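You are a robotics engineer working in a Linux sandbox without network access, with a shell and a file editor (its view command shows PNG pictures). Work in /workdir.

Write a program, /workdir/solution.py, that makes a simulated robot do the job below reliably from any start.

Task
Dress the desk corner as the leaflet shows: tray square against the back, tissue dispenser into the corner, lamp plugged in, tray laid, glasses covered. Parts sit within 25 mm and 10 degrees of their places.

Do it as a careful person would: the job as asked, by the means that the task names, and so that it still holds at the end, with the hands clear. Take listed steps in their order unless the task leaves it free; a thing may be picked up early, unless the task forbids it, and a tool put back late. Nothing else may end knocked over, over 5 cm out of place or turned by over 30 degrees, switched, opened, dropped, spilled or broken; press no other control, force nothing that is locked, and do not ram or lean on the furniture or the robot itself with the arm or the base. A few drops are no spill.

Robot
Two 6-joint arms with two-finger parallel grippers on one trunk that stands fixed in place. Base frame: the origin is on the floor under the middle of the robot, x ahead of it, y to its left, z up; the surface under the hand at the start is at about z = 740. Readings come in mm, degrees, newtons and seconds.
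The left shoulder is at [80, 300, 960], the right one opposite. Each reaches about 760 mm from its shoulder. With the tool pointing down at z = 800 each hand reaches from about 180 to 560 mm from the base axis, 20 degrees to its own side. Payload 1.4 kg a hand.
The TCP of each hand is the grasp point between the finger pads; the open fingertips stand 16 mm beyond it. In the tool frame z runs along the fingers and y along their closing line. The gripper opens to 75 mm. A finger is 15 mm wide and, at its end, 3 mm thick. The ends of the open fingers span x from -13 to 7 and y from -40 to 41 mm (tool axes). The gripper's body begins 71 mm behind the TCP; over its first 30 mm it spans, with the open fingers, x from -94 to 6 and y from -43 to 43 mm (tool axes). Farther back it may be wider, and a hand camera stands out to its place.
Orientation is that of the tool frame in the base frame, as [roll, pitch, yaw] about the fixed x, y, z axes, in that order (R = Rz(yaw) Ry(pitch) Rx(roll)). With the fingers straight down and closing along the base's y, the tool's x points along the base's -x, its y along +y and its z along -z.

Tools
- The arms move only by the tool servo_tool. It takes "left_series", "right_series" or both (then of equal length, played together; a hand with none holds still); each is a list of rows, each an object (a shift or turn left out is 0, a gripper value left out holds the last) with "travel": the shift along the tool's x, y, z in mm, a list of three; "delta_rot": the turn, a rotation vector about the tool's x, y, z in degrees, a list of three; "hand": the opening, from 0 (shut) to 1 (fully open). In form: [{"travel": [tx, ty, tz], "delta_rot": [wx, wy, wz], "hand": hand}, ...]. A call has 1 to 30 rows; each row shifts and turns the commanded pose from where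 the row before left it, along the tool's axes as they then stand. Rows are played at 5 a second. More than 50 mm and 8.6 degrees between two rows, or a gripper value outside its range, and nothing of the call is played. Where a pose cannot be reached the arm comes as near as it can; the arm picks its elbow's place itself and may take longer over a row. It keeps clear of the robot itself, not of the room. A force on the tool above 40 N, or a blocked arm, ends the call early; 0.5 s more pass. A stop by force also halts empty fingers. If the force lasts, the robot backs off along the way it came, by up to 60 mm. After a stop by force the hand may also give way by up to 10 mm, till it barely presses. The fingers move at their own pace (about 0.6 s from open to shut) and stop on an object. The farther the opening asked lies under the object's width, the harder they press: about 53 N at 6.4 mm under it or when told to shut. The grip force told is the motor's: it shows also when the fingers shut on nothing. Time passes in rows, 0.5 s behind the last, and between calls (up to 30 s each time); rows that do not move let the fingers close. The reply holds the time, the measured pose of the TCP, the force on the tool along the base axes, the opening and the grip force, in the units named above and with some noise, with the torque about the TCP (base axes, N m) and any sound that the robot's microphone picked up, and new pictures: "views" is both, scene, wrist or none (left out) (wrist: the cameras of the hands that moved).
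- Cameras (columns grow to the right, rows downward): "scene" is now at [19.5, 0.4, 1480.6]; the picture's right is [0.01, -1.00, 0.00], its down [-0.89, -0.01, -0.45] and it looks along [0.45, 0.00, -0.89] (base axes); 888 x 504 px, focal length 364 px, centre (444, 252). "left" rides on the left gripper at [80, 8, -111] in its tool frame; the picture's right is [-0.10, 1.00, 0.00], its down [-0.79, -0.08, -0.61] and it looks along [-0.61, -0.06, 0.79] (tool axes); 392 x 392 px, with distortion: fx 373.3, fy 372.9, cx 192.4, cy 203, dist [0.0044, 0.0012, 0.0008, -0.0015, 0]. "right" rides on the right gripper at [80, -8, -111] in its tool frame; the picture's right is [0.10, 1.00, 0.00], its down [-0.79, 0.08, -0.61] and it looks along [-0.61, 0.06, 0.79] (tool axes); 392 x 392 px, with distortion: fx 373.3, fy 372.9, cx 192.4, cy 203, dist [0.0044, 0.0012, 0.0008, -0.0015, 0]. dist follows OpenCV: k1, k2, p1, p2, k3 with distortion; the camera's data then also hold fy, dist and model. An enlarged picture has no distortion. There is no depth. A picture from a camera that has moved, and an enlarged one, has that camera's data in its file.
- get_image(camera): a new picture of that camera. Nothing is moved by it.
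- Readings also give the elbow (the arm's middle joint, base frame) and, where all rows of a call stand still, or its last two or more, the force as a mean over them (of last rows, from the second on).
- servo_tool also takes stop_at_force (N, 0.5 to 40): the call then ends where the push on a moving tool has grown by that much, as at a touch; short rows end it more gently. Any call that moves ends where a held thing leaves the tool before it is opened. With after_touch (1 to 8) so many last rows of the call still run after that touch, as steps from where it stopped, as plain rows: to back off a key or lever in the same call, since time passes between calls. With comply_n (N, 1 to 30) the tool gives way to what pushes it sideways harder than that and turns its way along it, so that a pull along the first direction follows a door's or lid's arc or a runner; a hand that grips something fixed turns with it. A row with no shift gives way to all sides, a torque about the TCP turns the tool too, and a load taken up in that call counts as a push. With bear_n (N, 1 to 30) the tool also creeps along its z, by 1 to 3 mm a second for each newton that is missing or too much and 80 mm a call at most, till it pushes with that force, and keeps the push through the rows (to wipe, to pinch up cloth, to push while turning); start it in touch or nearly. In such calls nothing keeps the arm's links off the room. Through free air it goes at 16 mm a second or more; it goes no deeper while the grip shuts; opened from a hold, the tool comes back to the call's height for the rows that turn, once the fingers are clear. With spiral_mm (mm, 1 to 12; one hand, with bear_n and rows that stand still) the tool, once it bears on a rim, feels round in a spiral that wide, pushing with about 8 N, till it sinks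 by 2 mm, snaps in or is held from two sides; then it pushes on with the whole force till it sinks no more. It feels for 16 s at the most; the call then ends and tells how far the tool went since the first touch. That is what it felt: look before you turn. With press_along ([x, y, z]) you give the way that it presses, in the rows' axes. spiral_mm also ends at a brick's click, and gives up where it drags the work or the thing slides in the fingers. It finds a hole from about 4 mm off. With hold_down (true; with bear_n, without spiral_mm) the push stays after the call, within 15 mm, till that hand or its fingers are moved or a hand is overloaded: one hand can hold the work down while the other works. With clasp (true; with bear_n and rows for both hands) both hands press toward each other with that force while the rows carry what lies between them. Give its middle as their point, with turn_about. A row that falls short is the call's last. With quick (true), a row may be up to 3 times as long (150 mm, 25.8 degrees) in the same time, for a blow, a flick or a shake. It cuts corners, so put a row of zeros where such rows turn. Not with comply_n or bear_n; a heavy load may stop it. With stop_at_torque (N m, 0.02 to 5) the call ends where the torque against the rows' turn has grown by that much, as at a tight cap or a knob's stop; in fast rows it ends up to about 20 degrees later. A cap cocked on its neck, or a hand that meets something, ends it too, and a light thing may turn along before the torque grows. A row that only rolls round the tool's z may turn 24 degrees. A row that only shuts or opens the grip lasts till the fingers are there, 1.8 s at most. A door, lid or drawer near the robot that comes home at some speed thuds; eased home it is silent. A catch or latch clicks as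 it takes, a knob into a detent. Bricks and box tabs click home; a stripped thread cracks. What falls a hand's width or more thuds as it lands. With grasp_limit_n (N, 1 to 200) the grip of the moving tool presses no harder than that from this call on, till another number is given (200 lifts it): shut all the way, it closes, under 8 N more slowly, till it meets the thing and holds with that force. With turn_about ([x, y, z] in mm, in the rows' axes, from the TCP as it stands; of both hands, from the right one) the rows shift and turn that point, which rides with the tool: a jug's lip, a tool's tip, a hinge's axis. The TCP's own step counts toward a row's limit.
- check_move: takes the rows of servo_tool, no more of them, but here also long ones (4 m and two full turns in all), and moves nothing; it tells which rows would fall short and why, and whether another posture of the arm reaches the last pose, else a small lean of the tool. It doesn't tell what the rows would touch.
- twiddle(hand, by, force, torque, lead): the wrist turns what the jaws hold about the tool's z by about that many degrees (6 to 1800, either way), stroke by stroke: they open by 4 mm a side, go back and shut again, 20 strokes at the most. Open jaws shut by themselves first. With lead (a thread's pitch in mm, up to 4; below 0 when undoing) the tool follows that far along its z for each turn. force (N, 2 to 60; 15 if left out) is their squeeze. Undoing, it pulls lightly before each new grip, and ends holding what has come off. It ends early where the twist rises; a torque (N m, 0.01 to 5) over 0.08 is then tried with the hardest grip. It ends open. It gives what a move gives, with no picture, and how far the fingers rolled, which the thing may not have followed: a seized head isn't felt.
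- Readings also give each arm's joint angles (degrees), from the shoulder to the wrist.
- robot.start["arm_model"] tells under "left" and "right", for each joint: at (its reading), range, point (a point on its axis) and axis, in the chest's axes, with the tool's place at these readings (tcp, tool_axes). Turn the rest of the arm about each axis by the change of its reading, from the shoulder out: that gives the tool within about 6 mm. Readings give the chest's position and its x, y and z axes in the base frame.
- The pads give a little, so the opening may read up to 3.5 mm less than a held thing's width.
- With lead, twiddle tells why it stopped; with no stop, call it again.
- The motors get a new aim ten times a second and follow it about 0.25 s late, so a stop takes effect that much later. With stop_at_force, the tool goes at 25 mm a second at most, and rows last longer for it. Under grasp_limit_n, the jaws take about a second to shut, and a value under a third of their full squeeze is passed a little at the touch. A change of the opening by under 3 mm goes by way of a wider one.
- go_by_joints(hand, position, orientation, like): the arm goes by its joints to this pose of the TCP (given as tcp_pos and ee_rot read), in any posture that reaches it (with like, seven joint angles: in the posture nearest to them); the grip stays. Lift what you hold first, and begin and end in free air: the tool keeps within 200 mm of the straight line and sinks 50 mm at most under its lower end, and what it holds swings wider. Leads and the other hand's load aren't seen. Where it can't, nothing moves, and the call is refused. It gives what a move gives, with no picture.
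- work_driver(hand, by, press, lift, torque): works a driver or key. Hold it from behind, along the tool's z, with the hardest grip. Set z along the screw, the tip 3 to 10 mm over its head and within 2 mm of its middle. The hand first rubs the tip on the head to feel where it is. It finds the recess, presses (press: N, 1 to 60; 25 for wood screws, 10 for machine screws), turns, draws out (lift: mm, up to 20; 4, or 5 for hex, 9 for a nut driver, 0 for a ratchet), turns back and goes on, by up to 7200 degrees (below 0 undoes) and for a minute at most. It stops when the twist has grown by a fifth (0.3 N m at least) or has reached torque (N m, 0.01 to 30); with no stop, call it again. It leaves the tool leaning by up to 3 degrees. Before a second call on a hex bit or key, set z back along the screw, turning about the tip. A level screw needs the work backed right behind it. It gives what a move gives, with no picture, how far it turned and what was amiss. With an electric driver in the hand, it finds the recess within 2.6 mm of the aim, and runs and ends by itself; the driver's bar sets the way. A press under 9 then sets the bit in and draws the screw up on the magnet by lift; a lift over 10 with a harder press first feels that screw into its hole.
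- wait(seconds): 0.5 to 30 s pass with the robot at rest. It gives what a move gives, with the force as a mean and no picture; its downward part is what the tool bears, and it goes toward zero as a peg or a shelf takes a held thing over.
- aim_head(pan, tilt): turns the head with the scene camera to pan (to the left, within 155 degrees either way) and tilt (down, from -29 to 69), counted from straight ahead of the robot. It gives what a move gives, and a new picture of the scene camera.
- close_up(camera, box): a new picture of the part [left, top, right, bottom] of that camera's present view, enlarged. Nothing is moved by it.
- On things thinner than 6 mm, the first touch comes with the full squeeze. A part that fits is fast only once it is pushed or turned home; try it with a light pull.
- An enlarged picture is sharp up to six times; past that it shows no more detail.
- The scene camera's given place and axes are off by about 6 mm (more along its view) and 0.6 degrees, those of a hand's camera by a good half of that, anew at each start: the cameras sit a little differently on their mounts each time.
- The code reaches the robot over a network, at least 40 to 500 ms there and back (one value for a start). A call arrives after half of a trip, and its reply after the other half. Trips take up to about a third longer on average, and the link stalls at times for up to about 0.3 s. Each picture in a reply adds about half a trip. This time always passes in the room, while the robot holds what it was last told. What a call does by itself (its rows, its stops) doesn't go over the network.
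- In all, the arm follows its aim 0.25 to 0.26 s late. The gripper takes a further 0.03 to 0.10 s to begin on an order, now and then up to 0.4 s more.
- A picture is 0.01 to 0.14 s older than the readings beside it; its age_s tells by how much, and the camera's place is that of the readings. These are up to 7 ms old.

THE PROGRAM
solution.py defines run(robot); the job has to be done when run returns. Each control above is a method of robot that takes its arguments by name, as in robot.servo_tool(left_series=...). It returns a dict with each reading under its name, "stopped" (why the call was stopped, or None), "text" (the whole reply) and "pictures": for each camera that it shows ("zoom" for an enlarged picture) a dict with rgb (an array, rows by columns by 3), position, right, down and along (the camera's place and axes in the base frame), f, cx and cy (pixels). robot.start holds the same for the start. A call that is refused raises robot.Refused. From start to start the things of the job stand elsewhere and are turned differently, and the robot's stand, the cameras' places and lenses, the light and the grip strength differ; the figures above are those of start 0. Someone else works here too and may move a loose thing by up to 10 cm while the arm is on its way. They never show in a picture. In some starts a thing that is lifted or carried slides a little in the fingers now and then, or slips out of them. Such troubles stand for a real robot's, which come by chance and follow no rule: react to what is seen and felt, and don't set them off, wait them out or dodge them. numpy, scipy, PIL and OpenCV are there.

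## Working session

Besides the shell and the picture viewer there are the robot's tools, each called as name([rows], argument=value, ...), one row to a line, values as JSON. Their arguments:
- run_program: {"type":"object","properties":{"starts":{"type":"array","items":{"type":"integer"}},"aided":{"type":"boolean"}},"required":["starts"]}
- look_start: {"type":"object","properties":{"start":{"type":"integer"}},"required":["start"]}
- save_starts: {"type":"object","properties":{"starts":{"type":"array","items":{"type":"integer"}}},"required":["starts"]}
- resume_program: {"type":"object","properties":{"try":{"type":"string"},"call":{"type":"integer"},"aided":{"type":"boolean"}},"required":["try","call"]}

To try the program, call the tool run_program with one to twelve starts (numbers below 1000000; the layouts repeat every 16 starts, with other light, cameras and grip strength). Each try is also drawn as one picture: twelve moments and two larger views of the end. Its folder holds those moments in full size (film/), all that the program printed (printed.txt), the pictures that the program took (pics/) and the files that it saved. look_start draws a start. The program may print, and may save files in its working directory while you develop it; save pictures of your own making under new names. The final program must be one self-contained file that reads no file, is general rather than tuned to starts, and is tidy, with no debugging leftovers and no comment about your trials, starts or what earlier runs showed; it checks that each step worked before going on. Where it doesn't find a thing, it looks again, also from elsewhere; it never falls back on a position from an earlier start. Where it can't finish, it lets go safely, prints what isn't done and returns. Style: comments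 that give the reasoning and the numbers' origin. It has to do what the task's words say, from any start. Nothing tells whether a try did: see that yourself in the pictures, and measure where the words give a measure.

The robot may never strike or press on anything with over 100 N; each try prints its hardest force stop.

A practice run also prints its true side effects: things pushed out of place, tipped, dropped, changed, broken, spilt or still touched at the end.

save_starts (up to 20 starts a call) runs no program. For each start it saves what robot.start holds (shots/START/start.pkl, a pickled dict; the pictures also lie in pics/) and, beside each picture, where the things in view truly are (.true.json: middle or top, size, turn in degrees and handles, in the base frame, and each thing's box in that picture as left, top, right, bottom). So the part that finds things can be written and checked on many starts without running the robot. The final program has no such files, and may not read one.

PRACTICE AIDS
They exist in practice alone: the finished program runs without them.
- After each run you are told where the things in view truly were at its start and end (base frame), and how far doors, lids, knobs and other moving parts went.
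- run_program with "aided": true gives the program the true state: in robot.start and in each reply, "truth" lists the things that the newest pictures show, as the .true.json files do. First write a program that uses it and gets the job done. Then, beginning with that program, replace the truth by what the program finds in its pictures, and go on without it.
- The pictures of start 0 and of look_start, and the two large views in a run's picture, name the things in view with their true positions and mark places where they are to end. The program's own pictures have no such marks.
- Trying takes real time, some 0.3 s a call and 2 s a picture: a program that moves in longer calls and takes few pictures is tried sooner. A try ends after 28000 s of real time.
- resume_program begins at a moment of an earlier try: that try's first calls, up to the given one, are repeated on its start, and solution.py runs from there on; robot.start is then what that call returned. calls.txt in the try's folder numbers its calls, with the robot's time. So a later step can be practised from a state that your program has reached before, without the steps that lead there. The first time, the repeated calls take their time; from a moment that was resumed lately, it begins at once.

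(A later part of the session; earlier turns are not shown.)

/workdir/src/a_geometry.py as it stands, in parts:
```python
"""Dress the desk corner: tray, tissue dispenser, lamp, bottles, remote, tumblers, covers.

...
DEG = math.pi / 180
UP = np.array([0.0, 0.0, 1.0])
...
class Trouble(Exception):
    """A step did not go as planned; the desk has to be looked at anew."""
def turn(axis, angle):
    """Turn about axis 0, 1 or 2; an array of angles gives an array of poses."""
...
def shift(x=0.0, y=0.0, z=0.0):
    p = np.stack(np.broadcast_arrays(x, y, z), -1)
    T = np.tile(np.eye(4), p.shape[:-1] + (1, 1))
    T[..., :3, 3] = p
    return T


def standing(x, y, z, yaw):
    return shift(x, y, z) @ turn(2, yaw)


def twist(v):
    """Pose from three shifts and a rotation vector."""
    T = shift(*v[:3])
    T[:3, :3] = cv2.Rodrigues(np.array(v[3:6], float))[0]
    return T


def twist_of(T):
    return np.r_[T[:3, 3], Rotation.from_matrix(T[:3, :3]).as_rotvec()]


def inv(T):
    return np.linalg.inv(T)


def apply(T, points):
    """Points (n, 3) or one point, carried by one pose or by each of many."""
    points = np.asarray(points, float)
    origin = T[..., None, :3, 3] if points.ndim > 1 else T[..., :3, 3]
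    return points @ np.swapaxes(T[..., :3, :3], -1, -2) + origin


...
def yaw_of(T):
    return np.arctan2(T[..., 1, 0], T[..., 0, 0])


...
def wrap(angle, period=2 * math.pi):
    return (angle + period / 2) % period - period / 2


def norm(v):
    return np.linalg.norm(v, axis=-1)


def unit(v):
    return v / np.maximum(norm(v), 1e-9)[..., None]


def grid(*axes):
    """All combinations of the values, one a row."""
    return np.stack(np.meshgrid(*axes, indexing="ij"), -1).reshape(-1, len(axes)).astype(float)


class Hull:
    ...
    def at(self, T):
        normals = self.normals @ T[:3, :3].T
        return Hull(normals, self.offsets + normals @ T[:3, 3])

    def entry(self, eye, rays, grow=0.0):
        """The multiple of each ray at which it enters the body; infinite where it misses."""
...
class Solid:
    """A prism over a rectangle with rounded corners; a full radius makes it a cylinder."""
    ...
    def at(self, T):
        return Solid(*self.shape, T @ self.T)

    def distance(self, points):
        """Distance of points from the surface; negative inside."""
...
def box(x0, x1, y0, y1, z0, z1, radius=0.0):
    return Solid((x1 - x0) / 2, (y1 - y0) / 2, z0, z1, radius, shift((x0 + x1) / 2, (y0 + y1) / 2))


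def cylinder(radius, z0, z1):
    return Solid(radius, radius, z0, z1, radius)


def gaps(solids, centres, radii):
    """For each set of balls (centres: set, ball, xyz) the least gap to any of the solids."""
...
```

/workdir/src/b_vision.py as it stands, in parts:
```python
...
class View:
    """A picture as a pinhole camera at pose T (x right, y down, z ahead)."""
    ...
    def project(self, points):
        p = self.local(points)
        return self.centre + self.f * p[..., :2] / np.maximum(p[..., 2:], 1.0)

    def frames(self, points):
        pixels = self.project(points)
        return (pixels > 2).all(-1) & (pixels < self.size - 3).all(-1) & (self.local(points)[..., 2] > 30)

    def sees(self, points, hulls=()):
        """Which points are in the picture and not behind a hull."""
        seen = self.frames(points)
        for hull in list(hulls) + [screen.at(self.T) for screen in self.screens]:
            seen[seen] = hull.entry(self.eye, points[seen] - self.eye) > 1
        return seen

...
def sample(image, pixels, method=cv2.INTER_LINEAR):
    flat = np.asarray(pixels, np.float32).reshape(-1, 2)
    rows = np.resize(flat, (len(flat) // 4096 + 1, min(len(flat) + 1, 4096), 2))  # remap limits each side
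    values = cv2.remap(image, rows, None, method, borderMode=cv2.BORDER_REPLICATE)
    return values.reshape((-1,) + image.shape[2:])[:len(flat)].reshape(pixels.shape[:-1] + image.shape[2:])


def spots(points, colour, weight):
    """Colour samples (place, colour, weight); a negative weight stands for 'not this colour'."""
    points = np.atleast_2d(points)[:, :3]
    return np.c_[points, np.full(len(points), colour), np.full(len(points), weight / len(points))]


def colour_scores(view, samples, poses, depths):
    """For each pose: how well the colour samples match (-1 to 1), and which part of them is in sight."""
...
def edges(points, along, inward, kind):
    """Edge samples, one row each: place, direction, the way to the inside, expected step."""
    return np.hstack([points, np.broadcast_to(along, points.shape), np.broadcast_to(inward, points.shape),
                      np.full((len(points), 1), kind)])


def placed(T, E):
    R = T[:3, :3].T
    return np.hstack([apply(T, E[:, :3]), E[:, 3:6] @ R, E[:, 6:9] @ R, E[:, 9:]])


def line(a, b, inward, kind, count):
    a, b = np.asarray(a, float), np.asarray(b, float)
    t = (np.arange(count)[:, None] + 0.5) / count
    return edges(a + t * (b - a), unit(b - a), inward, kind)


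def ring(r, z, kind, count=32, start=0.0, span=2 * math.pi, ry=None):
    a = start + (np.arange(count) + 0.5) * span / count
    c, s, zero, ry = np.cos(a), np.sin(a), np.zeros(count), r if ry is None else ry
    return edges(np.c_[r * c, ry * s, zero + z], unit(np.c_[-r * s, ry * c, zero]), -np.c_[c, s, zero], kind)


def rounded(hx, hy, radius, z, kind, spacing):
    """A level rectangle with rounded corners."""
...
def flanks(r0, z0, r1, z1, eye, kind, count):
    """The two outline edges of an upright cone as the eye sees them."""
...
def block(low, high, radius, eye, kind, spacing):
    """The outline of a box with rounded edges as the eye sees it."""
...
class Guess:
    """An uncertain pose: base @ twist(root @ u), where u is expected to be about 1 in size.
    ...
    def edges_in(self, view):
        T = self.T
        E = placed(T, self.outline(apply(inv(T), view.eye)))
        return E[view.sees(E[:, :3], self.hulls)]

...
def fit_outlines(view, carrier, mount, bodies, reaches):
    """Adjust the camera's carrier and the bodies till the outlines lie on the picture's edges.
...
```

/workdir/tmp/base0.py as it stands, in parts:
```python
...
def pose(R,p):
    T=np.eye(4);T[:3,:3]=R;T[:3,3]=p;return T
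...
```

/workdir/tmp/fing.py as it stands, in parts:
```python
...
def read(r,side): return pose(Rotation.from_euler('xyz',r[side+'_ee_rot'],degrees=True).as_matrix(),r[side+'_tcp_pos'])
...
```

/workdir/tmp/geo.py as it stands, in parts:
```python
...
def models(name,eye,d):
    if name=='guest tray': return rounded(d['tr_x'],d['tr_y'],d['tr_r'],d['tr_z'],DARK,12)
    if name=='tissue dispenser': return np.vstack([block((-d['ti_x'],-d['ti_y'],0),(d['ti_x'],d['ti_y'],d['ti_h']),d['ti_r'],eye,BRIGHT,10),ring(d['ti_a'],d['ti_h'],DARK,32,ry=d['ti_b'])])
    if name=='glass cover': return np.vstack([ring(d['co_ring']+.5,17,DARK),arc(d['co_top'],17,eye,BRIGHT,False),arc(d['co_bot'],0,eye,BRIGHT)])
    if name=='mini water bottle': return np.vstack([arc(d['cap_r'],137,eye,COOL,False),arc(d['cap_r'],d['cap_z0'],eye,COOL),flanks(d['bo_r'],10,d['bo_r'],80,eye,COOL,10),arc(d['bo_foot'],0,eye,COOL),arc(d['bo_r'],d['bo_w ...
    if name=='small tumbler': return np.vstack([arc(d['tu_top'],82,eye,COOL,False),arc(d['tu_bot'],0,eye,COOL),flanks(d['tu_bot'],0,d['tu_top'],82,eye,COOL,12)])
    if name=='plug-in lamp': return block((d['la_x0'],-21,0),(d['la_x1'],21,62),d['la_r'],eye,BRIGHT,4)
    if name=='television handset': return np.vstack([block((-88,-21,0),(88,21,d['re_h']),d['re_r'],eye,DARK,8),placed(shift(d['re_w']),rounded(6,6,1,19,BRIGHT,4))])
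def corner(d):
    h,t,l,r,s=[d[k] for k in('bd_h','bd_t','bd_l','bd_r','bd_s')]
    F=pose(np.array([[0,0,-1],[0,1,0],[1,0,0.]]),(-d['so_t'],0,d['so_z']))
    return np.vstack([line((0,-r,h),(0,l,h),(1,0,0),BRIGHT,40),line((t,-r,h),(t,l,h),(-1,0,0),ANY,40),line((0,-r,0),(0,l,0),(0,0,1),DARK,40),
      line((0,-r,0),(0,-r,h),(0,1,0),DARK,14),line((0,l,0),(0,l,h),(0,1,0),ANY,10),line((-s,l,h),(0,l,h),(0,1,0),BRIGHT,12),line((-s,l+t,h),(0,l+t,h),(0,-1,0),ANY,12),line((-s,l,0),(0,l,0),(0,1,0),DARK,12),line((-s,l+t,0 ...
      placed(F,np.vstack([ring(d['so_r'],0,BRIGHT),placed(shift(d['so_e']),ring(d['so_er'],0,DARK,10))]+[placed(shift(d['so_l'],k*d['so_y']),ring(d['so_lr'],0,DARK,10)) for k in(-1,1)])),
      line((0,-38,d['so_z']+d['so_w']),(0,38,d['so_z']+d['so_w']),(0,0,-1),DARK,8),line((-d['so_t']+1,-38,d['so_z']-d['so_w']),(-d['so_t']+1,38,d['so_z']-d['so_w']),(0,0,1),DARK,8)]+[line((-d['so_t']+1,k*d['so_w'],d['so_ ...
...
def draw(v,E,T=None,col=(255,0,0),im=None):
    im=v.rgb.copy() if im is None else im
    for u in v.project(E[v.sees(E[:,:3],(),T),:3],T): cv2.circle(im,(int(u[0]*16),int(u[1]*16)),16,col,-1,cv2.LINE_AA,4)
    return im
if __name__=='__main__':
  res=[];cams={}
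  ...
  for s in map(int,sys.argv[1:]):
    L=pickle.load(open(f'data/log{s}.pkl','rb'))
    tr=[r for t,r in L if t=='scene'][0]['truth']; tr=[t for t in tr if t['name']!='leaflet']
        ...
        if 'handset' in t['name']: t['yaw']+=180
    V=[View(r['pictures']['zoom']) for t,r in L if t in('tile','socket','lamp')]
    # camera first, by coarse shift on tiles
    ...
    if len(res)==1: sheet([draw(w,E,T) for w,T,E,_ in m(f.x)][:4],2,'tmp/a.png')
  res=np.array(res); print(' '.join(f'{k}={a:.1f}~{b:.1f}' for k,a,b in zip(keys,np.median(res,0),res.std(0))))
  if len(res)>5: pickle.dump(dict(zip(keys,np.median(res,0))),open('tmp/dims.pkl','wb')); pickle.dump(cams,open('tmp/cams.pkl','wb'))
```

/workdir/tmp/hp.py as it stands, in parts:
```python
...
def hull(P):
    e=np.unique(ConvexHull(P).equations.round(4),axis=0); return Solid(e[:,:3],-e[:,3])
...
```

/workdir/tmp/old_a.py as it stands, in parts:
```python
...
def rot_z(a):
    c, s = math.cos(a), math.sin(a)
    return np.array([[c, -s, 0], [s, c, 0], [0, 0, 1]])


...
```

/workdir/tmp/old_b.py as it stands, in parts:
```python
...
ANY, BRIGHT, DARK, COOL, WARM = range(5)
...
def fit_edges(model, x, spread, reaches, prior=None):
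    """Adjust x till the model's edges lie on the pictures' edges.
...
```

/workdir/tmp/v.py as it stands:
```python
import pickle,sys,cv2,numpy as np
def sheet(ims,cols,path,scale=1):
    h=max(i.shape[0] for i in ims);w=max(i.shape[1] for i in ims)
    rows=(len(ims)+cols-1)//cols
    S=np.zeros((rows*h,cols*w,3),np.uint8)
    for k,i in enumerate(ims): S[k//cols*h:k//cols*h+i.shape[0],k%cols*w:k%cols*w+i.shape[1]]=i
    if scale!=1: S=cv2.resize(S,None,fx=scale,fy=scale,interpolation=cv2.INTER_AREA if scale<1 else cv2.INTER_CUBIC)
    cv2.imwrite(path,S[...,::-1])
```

View /workdir/tmp/a.png

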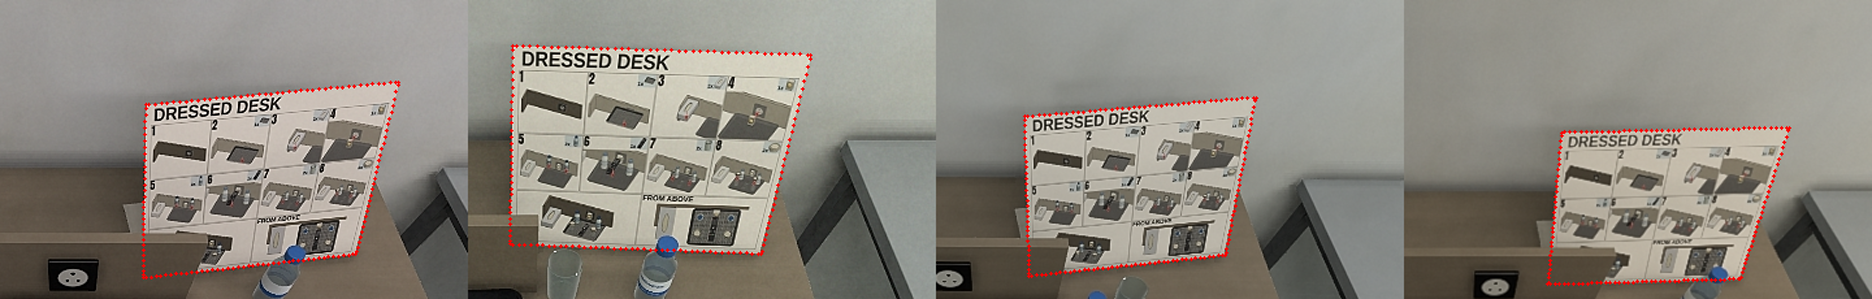

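View /workdir/tmp/b.png

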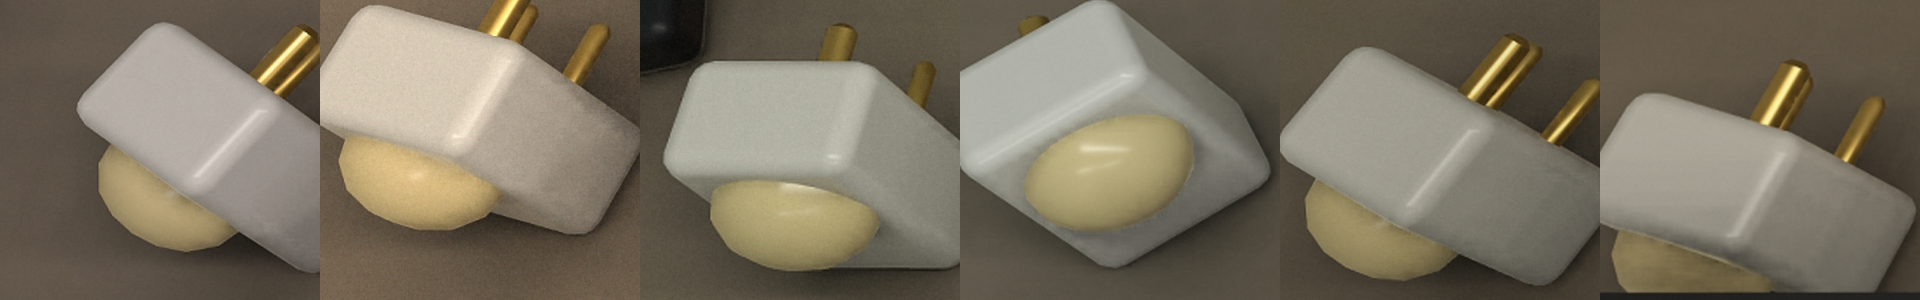

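```bash
cd /workdir && cat > tmp/lampfit.py <<'E'
import sys;sys.path.insert(0,'tmp')
from geo import *
np.set_printoptions(linewidth=200,suppress=True,precision=2)
cams=pickle.load(open('tmp/cams.pkl','rb'))
def ell(c,h,eye,kind,n=24):
    e=(eye-c)/h; d=np.linalg.norm(e); w=e/d; a=unit(np.cross(w,[1,0,0])); b=np.cross(w,a); b*=-np.sign(b[0]); t=np.linspace(.35,np.pi-.35,n)[:,None]
    r=np.cos(t)*a+np.sin(t)*b; return edges(c+h*(w/d+np.sqrt(1-1/d/d)*r),unit(h*(np.cos(t)*b-np.sin(t)*a)),-unit(h*r),kind)
def pin(x0,x1,y,z,r,eye):
    s=unit(np.cross([1,0,0],eye-[x0,y,z])); c=np.array([0,y,z])
    return np.vstack([line(c+k*r*s+[x0,0,0],c+k*r*s+[x1-2,0,0],-k*s,ANY,8) for k in(-1,1)]+[line(c+[x1,0,0]-.5*r*s,c+[x1,0,0]+.5*r*s,(-1,0,0),ANY,3)])
P=dict(x0=-15.6,x1=12.6,hy=21,h=62,r=5,dx=-15.6,dz=33,ha=11,hb=16,hc=22,ez=43,er=3.5,el=32,lz=23,ly=9.5,lr=2.6,ll=29)
K=list(P); C=[]
for s in cams:
    r=[r for t,r in pickle.load(open(f'data/log{s}.pkl','rb')) if t=='lamp'][0]; v=View(r['pictures']['zoom']); v.T=v.given@twist(cams[s]['cam'])
    C.append([v,[T for n,T in cams[s]['things'] if 'lamp' in n][0]])
def E(d,eye): return np.vstack([block((d['x0'],-d['hy'],0),(d['x1'],d['hy'],d['h']),d['r'],eye,BRIGHT,4),ell(np.array([d['dx'],0,d['dz']]),np.array([d['ha'],d['hb'],d['hc']]),eye,ANY),pin(15,d['el'],0,d['ez'],d['er'],eye),pin(15,d['ll'],d['ly'],d['lz'],d['lr'],eye),pin(15,d['ll'],-d['ly'],d['lz'],d['lr'],eye)])
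def sol(d,T): return [box((d['x0']+3,-18,3),(d['x1']-3,18,59)).at(T)]
def m(x):
    d=dict(zip(K,x)); y=x[len(K):].reshape(-1,3); out=[]
    for (v,T),a in zip(C,y):
        T=T@pose(rot_z(a[2]),(a[0],a[1],0)); out.append((v,v.T,placed(T,E(d,apply(inv(T),v.eye))),sol(d,T)))
    return out
x=np.r_[[P[k] for k in K],np.zeros(3*len(C))]; sp=np.r_[[2]*len(K),[.7,.7,.02]*len(C)]; sp[0]=.01
f=fit_edges(m,x,sp,[16,10,6,4,3]); sd=np.sqrt(np.diag(np.linalg.inv(f.information+np.diag(sp**-2))))
print(' '.join(f'{k}={a:.1f}~{b:.1f}' for k,a,b in zip(K,f.x,sd)),f.share,v.f)
ims=[]
for v,T,e,so in m(f.x)[:6]:
    im=draw(v,e[v.sees(e[:,:3],so)]); c=v.project(e[:,:3]).mean(0).astype(int); ims.append(im[max(0,c[1]-220):c[1]+220,c[0]-240:c[0]+240])
sheet(ims,3,'tmp/a.png')
E
python3 tmp/lampfit.py
```

```text
x0=-15.6~0.0 x1=12.4~0.0 hy=20.9~0.0 h=61.9~0.1 r=4.9~0.1 dx=-15.6~0.4 dz=39.0~0.1 ha=13.0~0.4 hb=16.8~0.2 hc=17.0~0.2 ez=43.0~0.1 er=3.1~0.0 el=28.7~0.1 lz=23.0~0.1 ly=9.5~0.0 lr=2.4~0.0 ll=28.5~0.0 0.8716068443165857 3076.9
```

View /workdir/tmp/a.png

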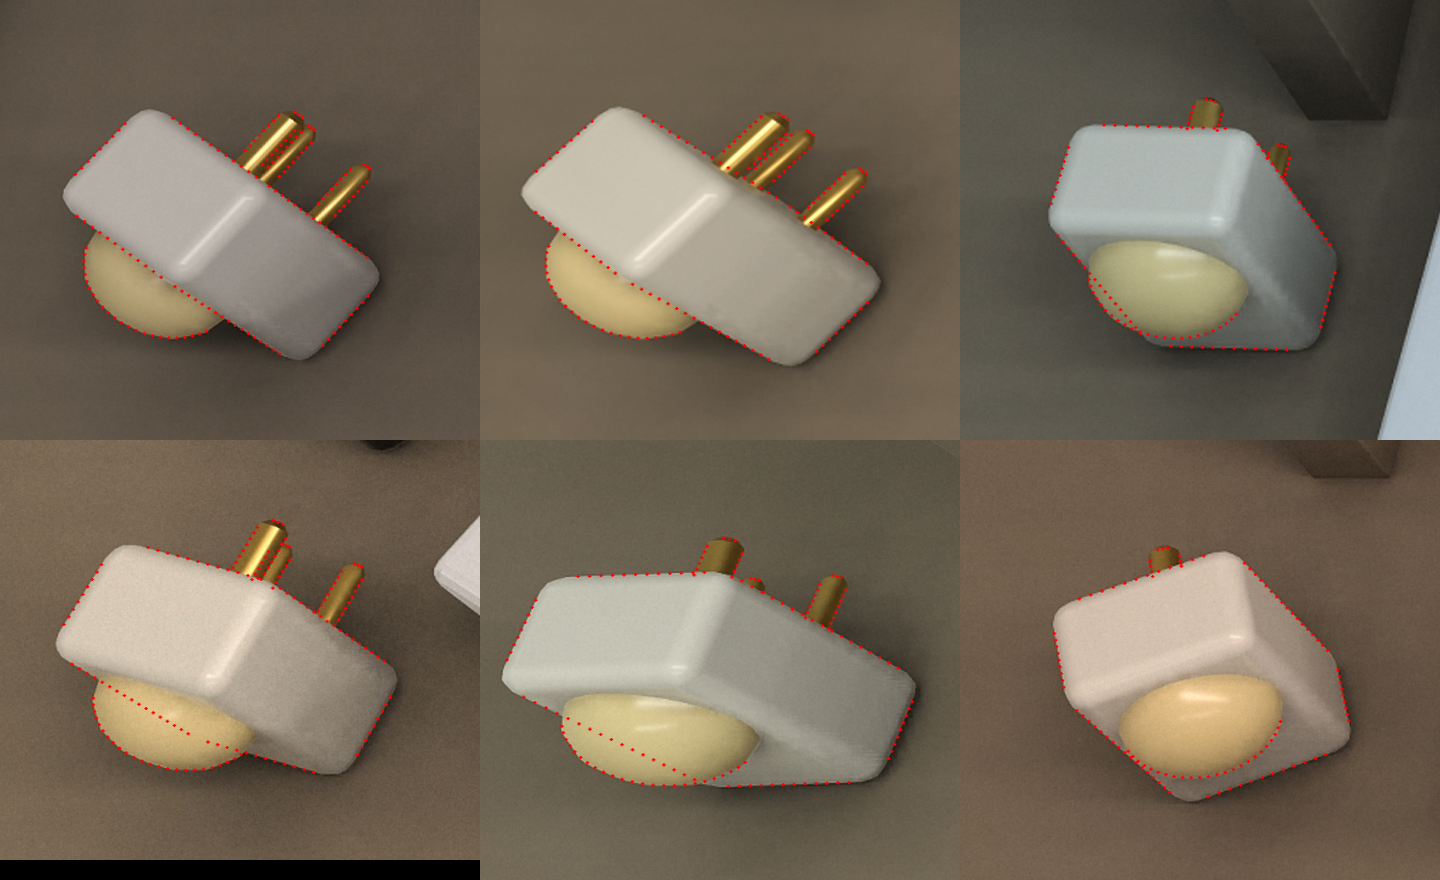

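```bash
cd /workdir
cat > src/c_things.py <<'E'


# ---------------------------------------------------------------------------
# The things.  Sizes were measured in calibrated close-ups; each frame stands on the thing's foot.
# ---------------------------------------------------------------------------
DESK_Z = 740.0
DESK_AREA = (-370, 350, -660, 778)  # x and y ranges of the desk top, from the foot of the socket
ROBOT_BODY = box(-300, 162, -430, 430, 600, 860)


def disc(r, z):
    return np.vstack([ring(r, z, ANY, 8), ring(r / 2, z, ANY, 4)])


class Thing:
    """Something on the desk: how it looks, its bulk, and where it is believed to be."""

    period = 2 * math.pi  # the turn after which it looks the same; 0 if it is round
    steps = (4, 10 * DEG)  # of the search, in place and turn
    variants = (0,)  # turns that the colours can hardly tell apart
    anchor = (0, PALE)  # height and colour of a point over its middle

    def __init__(self):
        self.T, self.doubt, self.goal = None, 0.0, None

    def solids_at(self, T):
        return [solid.at(T) for solid in self.solids]

    def hulls(self):
        return [solid.hull.at(self.T) for solid in self.solids]

    def guess(self, T, doubt, hulls):
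        """It stands flat, so only its place and, unless it is round, its turn are in doubt."""
        reach = max(self.solids[0].shape[:2])
        return Guess(T, [doubt, doubt, 0.2, 0, 0, doubt / reach if self.period else 0], self.outline, hulls)


class Corner(Thing):
    """The back board and the side board; the origin is on the desk under the socket."""

    name, anchor, steps = "desk corner", (83, PALE), (3, 2 * math.pi)
    variants = (0, -4 * DEG, 4 * DEG, -8 * DEG, 8 * DEG)
    FACE = shift(-8, 0, 83) @ turn(1, -90 * DEG)  # on the socket's face, z out of it
    solids = [box(0, 20, -210, 410, 0, 165.4), box(-140, 20, 390, 410, 0, 165.4), box(-8, 0, -41.5, 41.5, 41.5, 124.5)]
    samples = np.vstack([spots(apply(FACE, ring(20, 0, ANY, 12)[:, :3]), PALE, 1),
                         spots(apply(FACE, ring(34, 0, ANY, 12)[:, :3]), BLACK, 1),
                         spots(grid([0], (-60, 60), (60, 83, 106)), WOOD, 1)])

    def outline(self, eye):
        h = 165.4
        holes = [placed(shift(12), ring(3.7, 0, DARK, 10))] + [placed(shift(-8, y), ring(2.9, 0, DARK, 10))
                                                               for y in (-9.5, 9.5)]
        E = np.vstack([line((0, -210, h), (0, 390, h), (1, 0, 0), BRIGHT, 40),
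                       line((0, -210, 0), (0, 390, 0), (0, 0, 1), DARK, 20),
                       line((0, -210, 0), (0, -210, h), (0, 1, 0), DARK, 14),
                       line((-140, 390, h), (0, 390, h), (0, 1, 0), BRIGHT, 12),
                       line((-140, 390, 0), (0, 390, 0), (0, 1, 0), DARK, 6),
                       placed(self.FACE, np.vstack([ring(25.6, 0, BRIGHT)] + holes)),
                       block((-8, -41.5, 41.5), (0, 41.5, 124.5), 1, eye, DARK, 8)])
        hidden = [solid.hull.entry(eye, E[:, :3] - eye, -2) < 1 for solid in self.solids]
        return E[~np.any(hidden, axis=0)]


class Leaflet(Thing):
    """An A3 sheet that leans back on a stand."""

    name, anchor, steps = "leaflet", None, (14, 4 * DEG)
    FACE = shift(-24, 0, 138) @ turn(1, -58.6 * DEG)
    solids = [Solid(160, 210, -8, 0, T=FACE), box(-20, 97, -210, 210, 0, 135)]
    samples = np.vstack([spots(apply(FACE, rounded(140, 202, 0, 0, ANY, 40)[:, :3]), PALE, 1),
                         spots(apply(FACE, rounded(162, 224, 0, 0, ANY, 40)[:, :3]), PALE, -1)])

    def outline(self, eye):
        return placed(self.FACE, rounded(148.5, 210, 0, 0, BRIGHT, 15))


class Tray(Thing):
    name, period, anchor, steps = "tray", math.pi, (3, BLACK), (8, 4 * DEG)
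    FLOOR = 3.0
    bulk = Solid(133.5, 164, 0, 18, 24)
    solids = ([Solid(133.5, 164, 0, FLOOR, 24)] + [box(x - 7, x + 7, -160, 160, 0, 18, 6) for x in (-126.5, 126.5)]
              + [box(-130, 130, y - 7, y + 7, 0, 18, 6) for y in (-157, 157)])
    samples = np.vstack([spots(rounded(124, 155, 20, 15, ANY, 45), BLACK, 1),
                         spots(rounded(146, 177, 30, 17, ANY, 45), BLACK, -1)])

    def hulls(self):
        return [Solid(125, 156, 0, 1, 24).hull.at(self.T)] + super().hulls()[1:]

    def outline(self, eye):
        return rounded(133, 163.8, 24, 17, DARK, 12)


class Dispenser(Thing):
    name, period, anchor, steps = "tissue dispenser", math.pi, (58, PALE), (6, 5 * DEG)
    solids = [Solid(114, 54, 0, 58, 3)]
    samples = np.vstack([spots(rounded(106, 46, 0, 58, ANY, 25), PALE, 1),
                         spots(rounded(126, 66, 0, 58, ANY, 25), PALE, -0.6)])

    def outline(self, eye):
        return np.vstack([block((-114, -54, 0), (114, 54, 58), 3.6, eye, BRIGHT, 10), ring(65.5, 58, DARK, ry=18.3)])


class Lamp(Thing):
    """Upright, the pins along x."""

    name, anchor, steps = "lamp", (62, PALE), (3, 15 * DEG)
    variants = (0, -15 * DEG, 15 * DEG)
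    solids = [Solid(14, 21, 0, 62, 4), box(-27, -14, -15, 15, 23, 55, 6), box(14, 30, -12, 12, 20, 46)]
    samples = np.vstack([spots(grid((-8, 0, 8), (-15, 0, 15), [62]), PALE, 1),
                         spots(grid([-20], (-6, 0, 6), (36, 44)), YELLOW, 1),
                         spots(grid([24], (-14, 0, 14), [62]), PALE, -0.4),
                         spots(ring(52, 31, ANY, 10), PALE, -0.4)])

    def outline(self, eye):
        # The dome is half an ellipsoid: a ball's outline, squeezed.
        middle, half = np.array([-14, 0, 39]), np.array([13, 17, 17])
        toward = unit((eye - middle) / half)
        ball = ring(1, 1 / norm((eye - middle) / half), ANY, 32)
        side = unit(np.cross(toward, (1, 0, 0.01)))
        axes = np.array([side, np.cross(toward, side), toward]) * half
        dome = edges(middle + ball[:, :3] @ axes, unit(ball[:, 3:6] @ axes), unit(ball[:, 6:9] @ axes), ANY)
        parts = [dome[dome[:, 0] < -14.5]]
        for y, z, r in ((0, 43, 3.1), (-9.5, 23, 2.4), (9.5, 23, 2.4)):
            out = unit(np.cross((1, 0, 0), eye - (22, y, z)))
            parts += [line((17, y, z) + k * r * out, (28, y, z) + k * r * out, -k * out, ANY, 3) for k in (-1, 1)]
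        E = np.vstack(parts + [block((-14, -21, 0), (14, 21, 62), 5, eye, BRIGHT, 4)])
        return E[np.all([solid.hull.entry(eye, E[:, :3] - eye, -3) > 1 for solid in self.solids[:2]], axis=0)]


class Bottle(Thing):
    name, period, anchor = "bottle", 0, (130, BLUE)
    solids = [cylinder(25, 0, 102), cylinder(19, 102, 113), cylinder(14, 113, 137)]
    # Samples of round things have x toward the eye.
    samples = np.vstack([spots(disc(10, 137), BLUE, 1), spots(ring(28, 132, ANY, 8), BLUE, -0.5),
                         spots(ring(24.7, 62, ANY, 5, -0.8, 1.6), PALE, 0.3),
                         spots(ring(24.7, 45, ANY, 5, -0.8, 1.6), BLUE, 0.3)])

    def outline(self, eye):
        return np.vstack([arc(13.8, 137, eye, COOL, False), arc(13.8, 122, eye, COOL), arc(22.5, 0, eye, COOL),
                          flanks(13.8, 123, 13.8, 136, eye, COOL, 3), flanks(24.7, 10, 24.7, 80, eye, COOL, 10),
                          arc(24.7, 49.6, eye, BRIGHT), arc(24.7, 40.2, eye, COOL)])


class Remote(Thing):
    """Keys up, x toward the red power key."""

    name, anchor, steps, variants = "remote", (18, BLACK), (5, 6 * DEG), (0, math.pi)
    ANCHOR_X = -55
    solids = [Solid(88, 21, 0, 19, 4)]
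    samples = np.vstack([spots(grid((-80, -60, -15, 35, 55, 80), (-15, 15), [18]), BLACK, 1),
                         spots(rounded(100, 36, 0, 18, ANY, 30), BLACK, -1),
                         spots((77, 11, 19), RED, 0.15), spots((14.4, 0, 19), PALE, 0.15)])

    def outline(self, eye):
        return np.vstack([block((-88, -21, 0), (88, 21, 18), 5, eye, DARK, 8),
                          placed(shift(14.4), rounded(6, 6, 0, 19, BRIGHT, 4))])


class Tumbler(Thing):
    name, period, anchor = "tumbler", 0, (41, GLASS)
    solids = [cylinder(27, 41, 82), cylinder(25.2, 0, 41)]
    samples = np.vstack([spots(np.vstack([disc(18, z) for z in (2, 41, 80)]), GLASS, 1),
                         spots(grid([0], (-36, 36), (0, 27, 54, 82)), GLASS, -0.6),
                         spots(ring(33, 0, ANY, 4, -1, 2), GLASS, -0.3),
                         spots(ring(36, 82, ANY, 4, math.pi - 1, 2), GLASS, -0.3)])

    def outline(self, eye):
        return np.vstack([arc(26.9, 82, eye, COOL, False, 16), arc(23.4, 0, eye, COOL, True, 16),
                          flanks(23.4, 0, 26.9, 82, eye, COOL, 12)])


class Cover(Thing):
    name, period, anchor = "cover", 0, (17, PALE)
    solids = [cylinder(30.5, 0, 17)]
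    samples = np.vstack([spots(disc(26.5, 17), PALE, 1), spots(ring(42, 10, ANY, 12), PALE, -1)])

    def outline(self, eye):
        return np.vstack([ring(23.8, 17, DARK), arc(29.5, 17, eye, BRIGHT, False), arc(30.5, 0, eye, BRIGHT)])
E
python3 - <<'E'
import pickle;print({k:round(v,1) for k,v in pickle.load(open('/workdir/tmp/dims.pkl','rb')).items()})
E
```

```text
{'tr_z': np.float64(18.8), 'tr_r': np.float64(23.6), 'tr_x': np.float64(162.8), 'tr_y': np.float64(131.7), 'ti_r': np.float64(3.6), 'ti_a': np.float64(65.5), 'ti_b': np.float64(18.3), 'ti_x': np.float64(113.9), 'ti_y': np.float64(53.9), 'ti_h': np.float64(57.9), 'co_ring': np.float64(23.8), 'co_top': np.float64(29.5), 'co_bot': np.float64(23.4), 'cap_r': np.float64(13.8), 'cap_z0': np.float64(122.3), 'bo_r': np.float64(24.7), 'bo_foot': np.float64(22.5), 'bo_w': np.float64(75.8), 'bo_wb': np.float64(49.6), 'bo_b': np.float64(40.2), 'tu_top': np.float64(26.9), 'tu_bot': np.float64(23.4), 'bd_h': np.float64(165.4), 'bd_t': np.float64(20.0), 'bd_l': np.float64(390.0), 'bd_r': np.float64(209.7), 'bd_s': np.float64(139.5), 'so_z': np.float64(83.0), 'so_t': np.float64(8.0), 'so_w': np.float64(41.5), 'so_r': np.float64(25.6), 'so_e': np.float64(12.0), 'so_l': np.float64(-8.1), 'so_y': np.float64(9.5), 'so_er': np.float64(3.7), 'so_lr': np.float64(2.9), 'pl_x': np.float64(155.6), 'pl_y': np.float64(410.2), 'la_x0': np.float64(-15.6), 'la_x1': np.float64(12.6), 'la_r': np.float64(5.0), 're_r': np.float64(5.3), 're_h': np.float64(18.0), 're_w': np.float64(14.4)}
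```

```bash
cd /workdir && python3 - <<'E'
s=open('src/c_things.py').read()
s=s.replace("return np.vstack([ring(23.8, 17, DARK), arc(29.5, 17, eye, BRIGHT, False), arc(30.5, 0, eye, BRIGHT)])","return np.vstack([ring(23.8, 17, DARK), ring(29.5, 17, BRIGHT)])")
s=s.replace("    ANCHOR_X = -55\n","")
s=s.replace('''anchor = (0, PALE)  # height and colour of a point over its middle''','''anchor = None  # height and colour of a point over its middle, to narrow the search''')
open('src/c_things.py','w').write(s)
E
cat > src/e_desk.py <<'E'


# ---------------------------------------------------------------------------
# What is known of the desk
# ---------------------------------------------------------------------------
class Sighting:
    """A thing's outline fitted to a picture near a trial pose, and how far the picture bears it out."""

    def __init__(self, view, thing, guess, depths):
        self.T, self.guess = guess.T, guess
        colour, visible = colour_scores(view, thing.samples, facing(view, thing, self.T[None]), depths)
        self.visible, self.colour = visible[0], colour[0] / max(visible[0], 0.1)
        self.merit = (self.colour + guess.share) * math.sqrt(self.visible)
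        self.in_sight = self.visible > 0.3 and guess.seen >= 15
        # True sightings reach about 0.8 in both measures, look-alikes about 0.3.
        self.holds = self.in_sight and min(self.colour, guess.share) > 0.35 and self.colour + guess.share > 1.05


def facing(view, thing, poses):
    """The poses, turned toward the eye if the thing is round."""
    if thing.period:
        return poses
    eye = apply(inv(poses), view.eye)
    return poses @ turn(2, np.arctan2(eye[:, 1], eye[:, 0]))


class Desk:
    def __init__(self, robot):
        self.robot = robot
        self.corner, self.leaflet, self.tray, self.dispenser = Corner(), Leaflet(), Tray(), Dispenser()
        self.lamp, self.remote = Lamp(), Remote()
        self.bottles, self.tumblers, self.covers = [Bottle(), Bottle()], [Tumbler(), Tumbler()], [Cover(), Cover()]
        # The most distinct things are sought first, so that they can't be taken for the others.
        self.loose = [self.tray, self.dispenser, *self.bottles, self.lamp, *self.covers, self.remote, *self.tumblers]
        self.scene_pose, self.wood = None, {}

    def known(self, *without):
        return [t for t in [self.corner, self.leaflet] + self.loose if t.T is not None and t not in without]

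    def solids(self, *without):
        return [solid for thing in self.known(*without) for solid in thing.solids_at(thing.T)]

    def hulls(self, *without):
        return [ROBOT_BODY.hull] + [hull for thing in self.known(*without) for hull in thing.hulls()]

    def places(self, step, margin=0):
        """Points all over the desk top; before the corner is found, all over the arms' range."""
        if self.corner.T is None:
            return grid(np.arange(250, 850, step), np.arange(-450, 550, step), [DESK_Z])
        x0, x1, y0, y1 = np.array(DESK_AREA) + (margin, -margin, margin, -margin)
        return apply(self.corner.T, grid(np.arange(x0, x1, step), np.arange(y0, y1, step), [0]))

    def floor(self, places):
        """The height at which something stands at these places: on the tray or on the desk."""
        if self.tray.T is None:
            return np.full(len(places), DESK_Z)
        return DESK_Z + Tray.FLOOR * (Tray.bulk.at(self.tray.T).distance(places * (1, 1, 0) + (DESK_Z + 9) * UP) < 0)

    def find_wood(self, view, camera):
        """Take the wood's colour from the warmer half of the bare desk; if little shows, from before."""
        points = self.places(12, 20)
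        points = points[view.sees(points, self.hulls()) & (self.floor(points) == DESK_Z)]
        if len(points) > 30 or camera not in self.wood:
            shades = sample(view.shade, view.project(points)) if len(points) > 30 else view.shade.reshape(-1, 3)
            self.wood[camera] = np.median(shades[shades[:, 1] >= np.median(shades[:, 1])], axis=0)
        view.wood = self.wood[camera]

    def sighting(self, view, thing, T, doubt, depths):
        """Fit the thing's outline, starting from T, which may be off by doubt."""
        guess = thing.guess(T, doubt, self.hulls(thing))
        reach = np.clip(1.5 * doubt * view.f / norm(T[:3, 3] - view.eye), 4, 20)
        fit_outlines(view, Guess(view.T, np.zeros(6)), np.eye(4), [guess], (reach, 0.7 * reach, 0.4 * reach + 2, 3, 2.5))
        return Sighting(view, thing, guess, depths)

    def search(self, view, thing):
        """Look for the thing all over the picture; returns the best sighting that holds, if any."""
        step, turn_step = thing.steps
        places = self.places(step)
        if thing is not self.tray:
            places[:, 2] = self.floor(places)
        if thing.anchor:
            points = places + thing.anchor[0] * UP
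            near = cv2.dilate(view.colour(thing.anchor[1]), np.ones((5, 5)))
            places = places[view.frames(points) & (sample(near, view.project(points)) > 0)]
        places = places[gaps(self.solids(thing), places[:, None] + 12 * UP, 0) > 8]
        yaws = np.arange(0, thing.period, turn_step) if thing.period else np.zeros(1)
        if thing is self.leaflet:
            yaws = np.arange(-40, 41, 4) * DEG  # it faces the reader
        depths = view.depths(self.hulls(thing))
        trials = [facing(view, thing, standing(*places.T, yaw)) for yaw in yaws]
        scores = np.array([colour_scores(view, thing.samples, poses, depths)[0] for poses in trials])
        which, scores, found = scores.argmax(0), scores.max(0), []
        while len(scores) and scores.max() > 0.15 and len(found) < 4 * len(thing.variants):
            k = scores.argmax()
            found += [self.sighting(view, thing, trials[which[k]][k] @ turn(2, variant), 2 * step, depths)
                      for variant in thing.variants]
            scores[norm(places - places[k]) < 5 * step] = -1
        self.candidates = found  # DEV
        return max((s for s in found if s.holds), key=lambda s: s.merit, default=None)

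    def scene_view(self):
        """The scene camera's picture at twice its size, put together from four close-ups."""
        plain = self.robot.get_image(camera="scene")["pictures"]["scene"] if self.scene_pose is None else self.plain
        self.plain = plain
        height, width = plain["rgb"].shape[:2]
        whole = dict(plain, rgb=np.zeros((2 * height, 2 * width, 3), np.uint8),
                     f=2 * plain["f"], cx=2 * plain["cx"], cy=2 * plain["cy"])
        for left, top in grid((0, width // 2), (0, height // 2)).tolist():
            part = self.robot.close_up(camera="scene", box=[left, top, left + width // 2, top + height // 2])
            part = part["pictures"]["zoom"]
            scale = whole["f"] / part["f"]
            to_whole = np.array([[scale, 0, whole["cx"] - 0.5 - scale * (part["cx"] - 0.5)],
                                 [0, scale, whole["cy"] - 0.5 - scale * (part["cy"] - 0.5)]])
            cv2.warpAffine(part["rgb"], to_whole, (2 * width, 2 * height), whole["rgb"], cv2.INTER_NEAREST,
                           cv2.BORDER_TRANSPARENT)
        view = View(whole)
        if self.scene_pose is not None:
            view.T = self.scene_pose
        self.find_wood(view, "scene")
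        return view

    def calibrate_scene(self, view):
        """Fit the scene camera's pose to the robot's own front edge and to everything known."""
        def front_edge(_):
            sides = [line((135, y, 860), (160, y, 860), (0, -y, 0), DARK, 6) for y in (-430, 430)]
            return np.vstack(sides + [line((162, -430, 860), (162, 430, 860), (-1, 0, 0), DARK, 40)])

        things = [thing for thing in self.known() if thing is not self.leaflet]
        camera = Guess(self.given_scene_pose, [5, 5, 7] + [0.6 * DEG] * 3)
        camera.u = np.linalg.solve(camera.root, twist_of(inv(camera.base) @ view.T))
        guesses = [thing.guess(thing.T, 15, self.hulls(thing)) for thing in things]
        fit_outlines(view, camera, np.eye(4), guesses + [Guess(np.eye(4), [0.5, 0.5, 0.5, 0, 0, 0], front_edge)],
                     (20, 14, 10, 6, 4, 3, 2.5) if len(things) == 1 else (4, 3, 2.5))
        self.scene_pose = view.T
        for thing, guess in zip(things, guesses):
            thing.T = guess.T

    def update(self, view, doubt):
        """Check each thing where it is believed to be, then search for those that are missing."""
        for thing in self.known(self.corner):
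            sighting = self.sighting(view, thing, thing.T, max(thing.doubt, 3), view.depths(self.hulls(thing)))
            if sighting.holds:
                thing.T, thing.doubt = sighting.T, doubt
            elif sighting.visible > 0.6:
                thing.T = None
        self.seek_missing(view, doubt)

    def seek_missing(self, view, doubt):
        for thing in [self.leaflet] + self.loose:
            if thing.T is None:
                sighting = self.search(view, thing)
                if sighting:
                    thing.T, thing.doubt = sighting.T, doubt

    def survey(self):
        """Look over the desk with the scene camera; the arms must be out of its sight."""
        view = self.scene_view()
        if self.scene_pose is None:
            self.given_scene_pose = view.T
            sighting = self.search(view, self.corner)
            if sighting is None:
                raise Trouble("the socket is not in sight")
            self.corner.T = sighting.T
            self.calibrate_scene(view)
            self.find_wood(view, "scene")
            self.seek_missing(view, 1.0)
            self.calibrate_scene(view)
        self.update(view, 1.0)
        return view
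E
cat > tmp/tsurvey.py <<'E'
import sys,pickle,time,glob;sys.path.insert(0,'tmp')
from v import *
exec(''.join(open(f).read() for f in sorted(glob.glob('src/[a-e]_*.py'))))
np.set_printoptions(linewidth=200,suppress=True,precision=1)
cams=pickle.load(open('tmp/cams.pkl','rb'))
NAMES={'tray':'guest tray','tissue dispenser':'tissue dispenser','bottle':'mini water bottle','lamp':'plug-in lamp','cover':'glass cover','remote':'television handset','tumbler':'small tumbler'}
class Fake:
    def __init__(s,L):
        s.p=[r for t,r in L if t=='scene'][0]['pictures']['scene']; p=s.p
        s.big=cv2.resize(p['rgb'],None,fx=2,fy=2,interpolation=cv2.INTER_CUBIC)
        for t,r in L:
            if t=='tile':
                z=r['pictures']['zoom']; k=2*p['f']/z['f']; A=np.array([[k,0,2*p['cx']-.5-k*(z['cx']-.5)],[0,k,2*p['cy']-.5-k*(z['cy']-.5)]])
                cv2.warpAffine(z['rgb'],A,(1776,1008),s.big,cv2.INTER_LINEAR,cv2.BORDER_TRANSPARENT)
    def get_image(s,camera): return {'pictures':{'scene':s.p}}
    def close_up(s,camera,box):
        l,t=int(box[0]*2),int(box[1]*2); p=s.p
        return {'pictures':{'zoom':dict(p,rgb=s.big[t:t+504,l:l+888].copy(),f=2*p['f'],cx=2*p['cx']-l,cy=2*p['cy']-t)}}
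def draw(v,things,desk):
    im=v.rgb.copy()
    for t in things:
        for u in v.project(t.guess(t.T,1,desk.hulls(t)).edges_in(v)[:,:3]): cv2.circle(im,(int(u[0]*16),int(u[1]*16)),16,(255,0,0),-1,cv2.LINE_AA,4)
    return im
if __name__=='__main__':
  ims=[];stat={}
  old=Desk.search
  def search(self,view,thing):
    r=old(self,view,thing); tr=[T for n,T in C['things'] if n==NAMES.get(thing.name)]
    for c in self.candidates:
        good=any(norm(T[:2,3]-c.T[:2,3])<12 for T in tr) if tr else c is r
        if (good and c is r) or not good and thing.name not in('leaflet','desk corner'): stat.setdefault((thing.name,good),[]).append((round(c.colour,2),round(float(c.guess.share),2),round(c.visible,2)))
    return r
  Desk.search=search
  for s in map(int,sys.argv[1:]):
    L=pickle.load(open(f'data/log{s}.pkl','rb')); C=cams[s]; d=Desk(Fake(L)); t0=time.time(); v=d.survey(); out=[]
    for t in d.loose:
        if t.T is None: out.append(t.name+' MISSING'); continue
        tr=[T@(turn(2,np.pi/2) if t.name=='tray' else shift(-1.6) if t.name=='lamp' else np.eye(4)) for n,T in C['things'] if n==NAMES[t.name]]
        if not tr: out.append(t.name+'?'+str(t.T[:2,3])); continue
        T=min(tr,key=lambda T:norm(T[:2,3]-t.T[:2,3])); out.append('%s%.0f,%.0f'%(t.name[:2],*(t.T-T)[:2,3])+(',%.0f'%(wrap(yaw_of(t.T)-yaw_of(T),t.period)/DEG) if t.period else ''))
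    e=twist_of(inv(d.given_scene_pose@twist(C['cam']))@v.T)
    print(s,'%.1fs'%(time.time()-t0),e[:3],e[3:]/DEG,(d.corner.T-C['corner'])[:2,3],'leaf' if d.leaflet.T is not None else 'NOLEAF',*out)
    ims.append(draw(v,d.known(),d)[100:850,100:1600])
  sheet(ims[:4],2,'tmp/a.png',.65)
  for k in sorted(stat):
    a=sorted(stat[k],key=lambda a:(a[0]+a[1])*(1 if k[1] else -1)); print(k,len(a),*['%.2f/%.2f/%.2f'%x for x in a if x[2]>.3][:5])
E
python3 tmp/tsurvey.py 9 11 13 6 0 1 2 3 4 5 7 8 10 14
```

```text
9 38.5s [3.6 2.1 0.4] [ 0.2 -0.2  0.1] [ 0.4 -0.6] NOLEAF tr-1,-1,-0 ti0,-0,0 bo-0,-1 bo-0,-0 la1,0,-0 co-0,-0 co0,0 re-51,-374,176 tu-0,1 tu-0,-0
11 42.5s [-0.5  4.1 -1.1] [0.3 0.  0. ] [1.  0.1] NOLEAF tr3,0,-0 ti1,0,0 bo1,-1 bo1,-1 la1,0,1 co-0,0 co-0,0 re-15,-443,-83 tu1,-1 tu0,-1
13 38.0s [2.4 3.4 0.5] [ 0.2 -0.1  0.1] [ 0.5 -0.2] NOLEAF tr-0,0,0 ti1,-0,0 bo-0,-0 bo0,-0 la0,1,-0 co-0,0 co-0,1 re-133,-474,-16 tu-0,1 tu-0,0
6 38.0s [3.8 1.6 0.1] [ 0.1 -0.2  0. ] [ 0.5 -0.4] NOLEAF tr-0,-0,0 ti0,-0,0 bo0,-0 bo0,-0 la1,-0,-0 co-1,2 co-1,1 re0,1,0 tu-0,-0 tu-0,0
0 38.2s [-0.5  4.2 -1.2] [ 0.4  0.  -0. ] [1.1 0.2] NOLEAF tr2,-0,0 ti1,1,0 bo2,-1 bo1,-1 la0,1,0 co0,0 co0,0 re1,1,0 tu1,-0 tu0,-0
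1 35.9s [2.8 2.9 0.5] [ 0.2 -0.2  0.1] [ 0.5 -0.4] NOLEAF tr-1,-1,0 ti1,-0,0 bo0,-0 bo0,-0 la0,1,1 co-0,0 co-1,0 remote?[452.3 122.7] tu0,0 tu0,-0
2 39.4s [ 1.1 -0.2 -1.3] [-0.  0. -0.] [ 0.5 -1.2] NOLEAF tr-0,-2,0 ti-0,-1,0 bo0,-2 bo1,-2 la0,-1,0 co-1,-2 co-1,-2 re-0,-1,0 tu0,-2 tu1,-2
3 35.9s [ 3.2  0.8 -0.9] [ 0.1 -0.1  0. ] [ 0.2 -2.4] NOLEAF tr1,-2,0 ti0,-2,0 bo0,-3 bo-0,-3 la-0,-2,-0 co-1,-2 co-1,-2 re4,-638,134 tu-0,-3 tu-0,-3
4 37.0s [ 0.8  3.6 -1.7] [ 0.3  0.1 -0. ] [ 0.9 -1. ] NOLEAF tr1,-1,0 ti0,-1,0 bo-0,-2 bo1,-2 la0,-1,0 co-0,-2 co0,-2 remote MISSING tu1,-2 tu2,-2
5 35.0s [-0.6  5.6 -2.6] [ 0.2 -0.2 -0.5] [-2.2  5.5] NOLEAF tr-1,4,1 ti-5,4,1 bo-0,4 bo1,4 la-6,4,1 co-1,3 co0,3 re-8,5,1 tu1,3 tu2,4
7 34.6s [ 1.2  3.2 -0.5] [ 0.2 -0.1  0. ] [1.2 0.1] NOLEAF tr1,-0,0 ti0,0,0 bo0,-0 bo0,-0 la1,0,-0 co-0,0 co-1,1 re1,1,0 tu1,-0 tu1,-0
8 35.3s [ 2.4  0.4 -0.7] [0.1 0.  0.1] [ 0.8 -2.4] NOLEAF tr1,-2,0 ti1,-2,-0 bo1,-3 bo0,-3 la-0,-2,-0 co-1,-2 co-1,-2 re1,-2,-0 tu-0,-2 tu0,-3
10 33.9s [ 3.3  2.6 -2. ] [-0.   0.1  0.5] [-2.7 -6. ] NOLEAF tr-3,-5,-1 ti-0,-4,-0 bo-6,-6 bo-7,-5 la2,-3,-0 co-6,-3 co-6,-4 re-199,-630,178 tu-7,-5 tu-7,-3
14 35.8s [-0.1  2.9 -0.5] [ 0.3 -0.   0. ] [0.9 0.1] NOLEAF tr1,-0,0 ti1,0,0 bo1,-1 bo1,-1 la1,-0,0 co-0,1 co-0,0 re-166,-610,63 tu1,-0 tu0,-0
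('bottle', False) 3 -0.22/0.23/1.00
('bottle', True) 28 0.79/0.99/1.00 0.81/0.99/1.00 0.82/0.99/1.00 0.86/0.97/1.00 0.87/0.98/1.00
('cover', False) 70 0.68/0.38/1.00 0.68/0.38/1.00 0.63/0.39/1.00 0.63/0.39/1.00 0.55/0.38/1.00
('cover', True) 28 0.78/1.00/1.00 0.79/1.00/1.00 0.81/1.00/1.00 0.81/1.00/1.00 0.82/1.00/1.00
('desk corner', True) 14 0.97/0.77/1.00 0.95/0.82/1.00 1.00/0.80/1.00 1.00/0.81/1.00 1.00/0.83/1.00
('lamp', False) 88 0.94/0.40/1.00 0.97/0.37/1.00 0.91/0.42/1.00 0.92/0.40/1.00 0.93/0.38/1.00
('lamp', True) 14 0.68/0.82/0.96 1.00/0.85/1.00 1.00/0.93/0.97 1.00/0.93/0.99 1.00/0.96/1.00
('remote', False) 104 0.57/0.83/1.00 0.47/0.81/1.00 0.45/0.82/0.93 0.47/0.79/0.93 0.50/0.74/1.00
('remote', True) 7 0.38/0.73/0.98 0.51/0.72/1.00 0.36/0.93/0.78 0.47/0.93/0.96 0.55/0.87/1.00
('tissue dispenser', False) 37 0.51/0.63/0.83 0.56/0.56/0.97 0.64/0.38/0.85 0.61/0.39/0.83 0.57/0.41/1.00
('tissue dispenser', True) 14 0.70/1.00/1.00 0.71/1.00/1.00 0.76/1.00/1.00 0.77/1.00/1.00 0.80/1.00/0.97
('tray', False) 42 0.73/0.91/0.65 0.71/0.90/0.70 0.71/0.89/0.67 0.70/0.89/0.68 0.74/0.85/0.65
('tray', True) 14 1.00/0.75/0.97 1.00/0.75/0.94 1.00/0.76/0.96 1.00/0.78/0.97 1.00/0.78/0.87
('tumbler', False) 19 0.51/0.38/1.00 0.50/0.27/1.00 0.40/0.35/1.00 0.61/0.08/1.00 0.61/0.08/1.00
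('tumbler', True) 28 0.79/0.87/1.00 0.80/1.00/0.93 0.88/1.00/1.00 0.88/1.00/1.00 0.89/1.00/1.00
```

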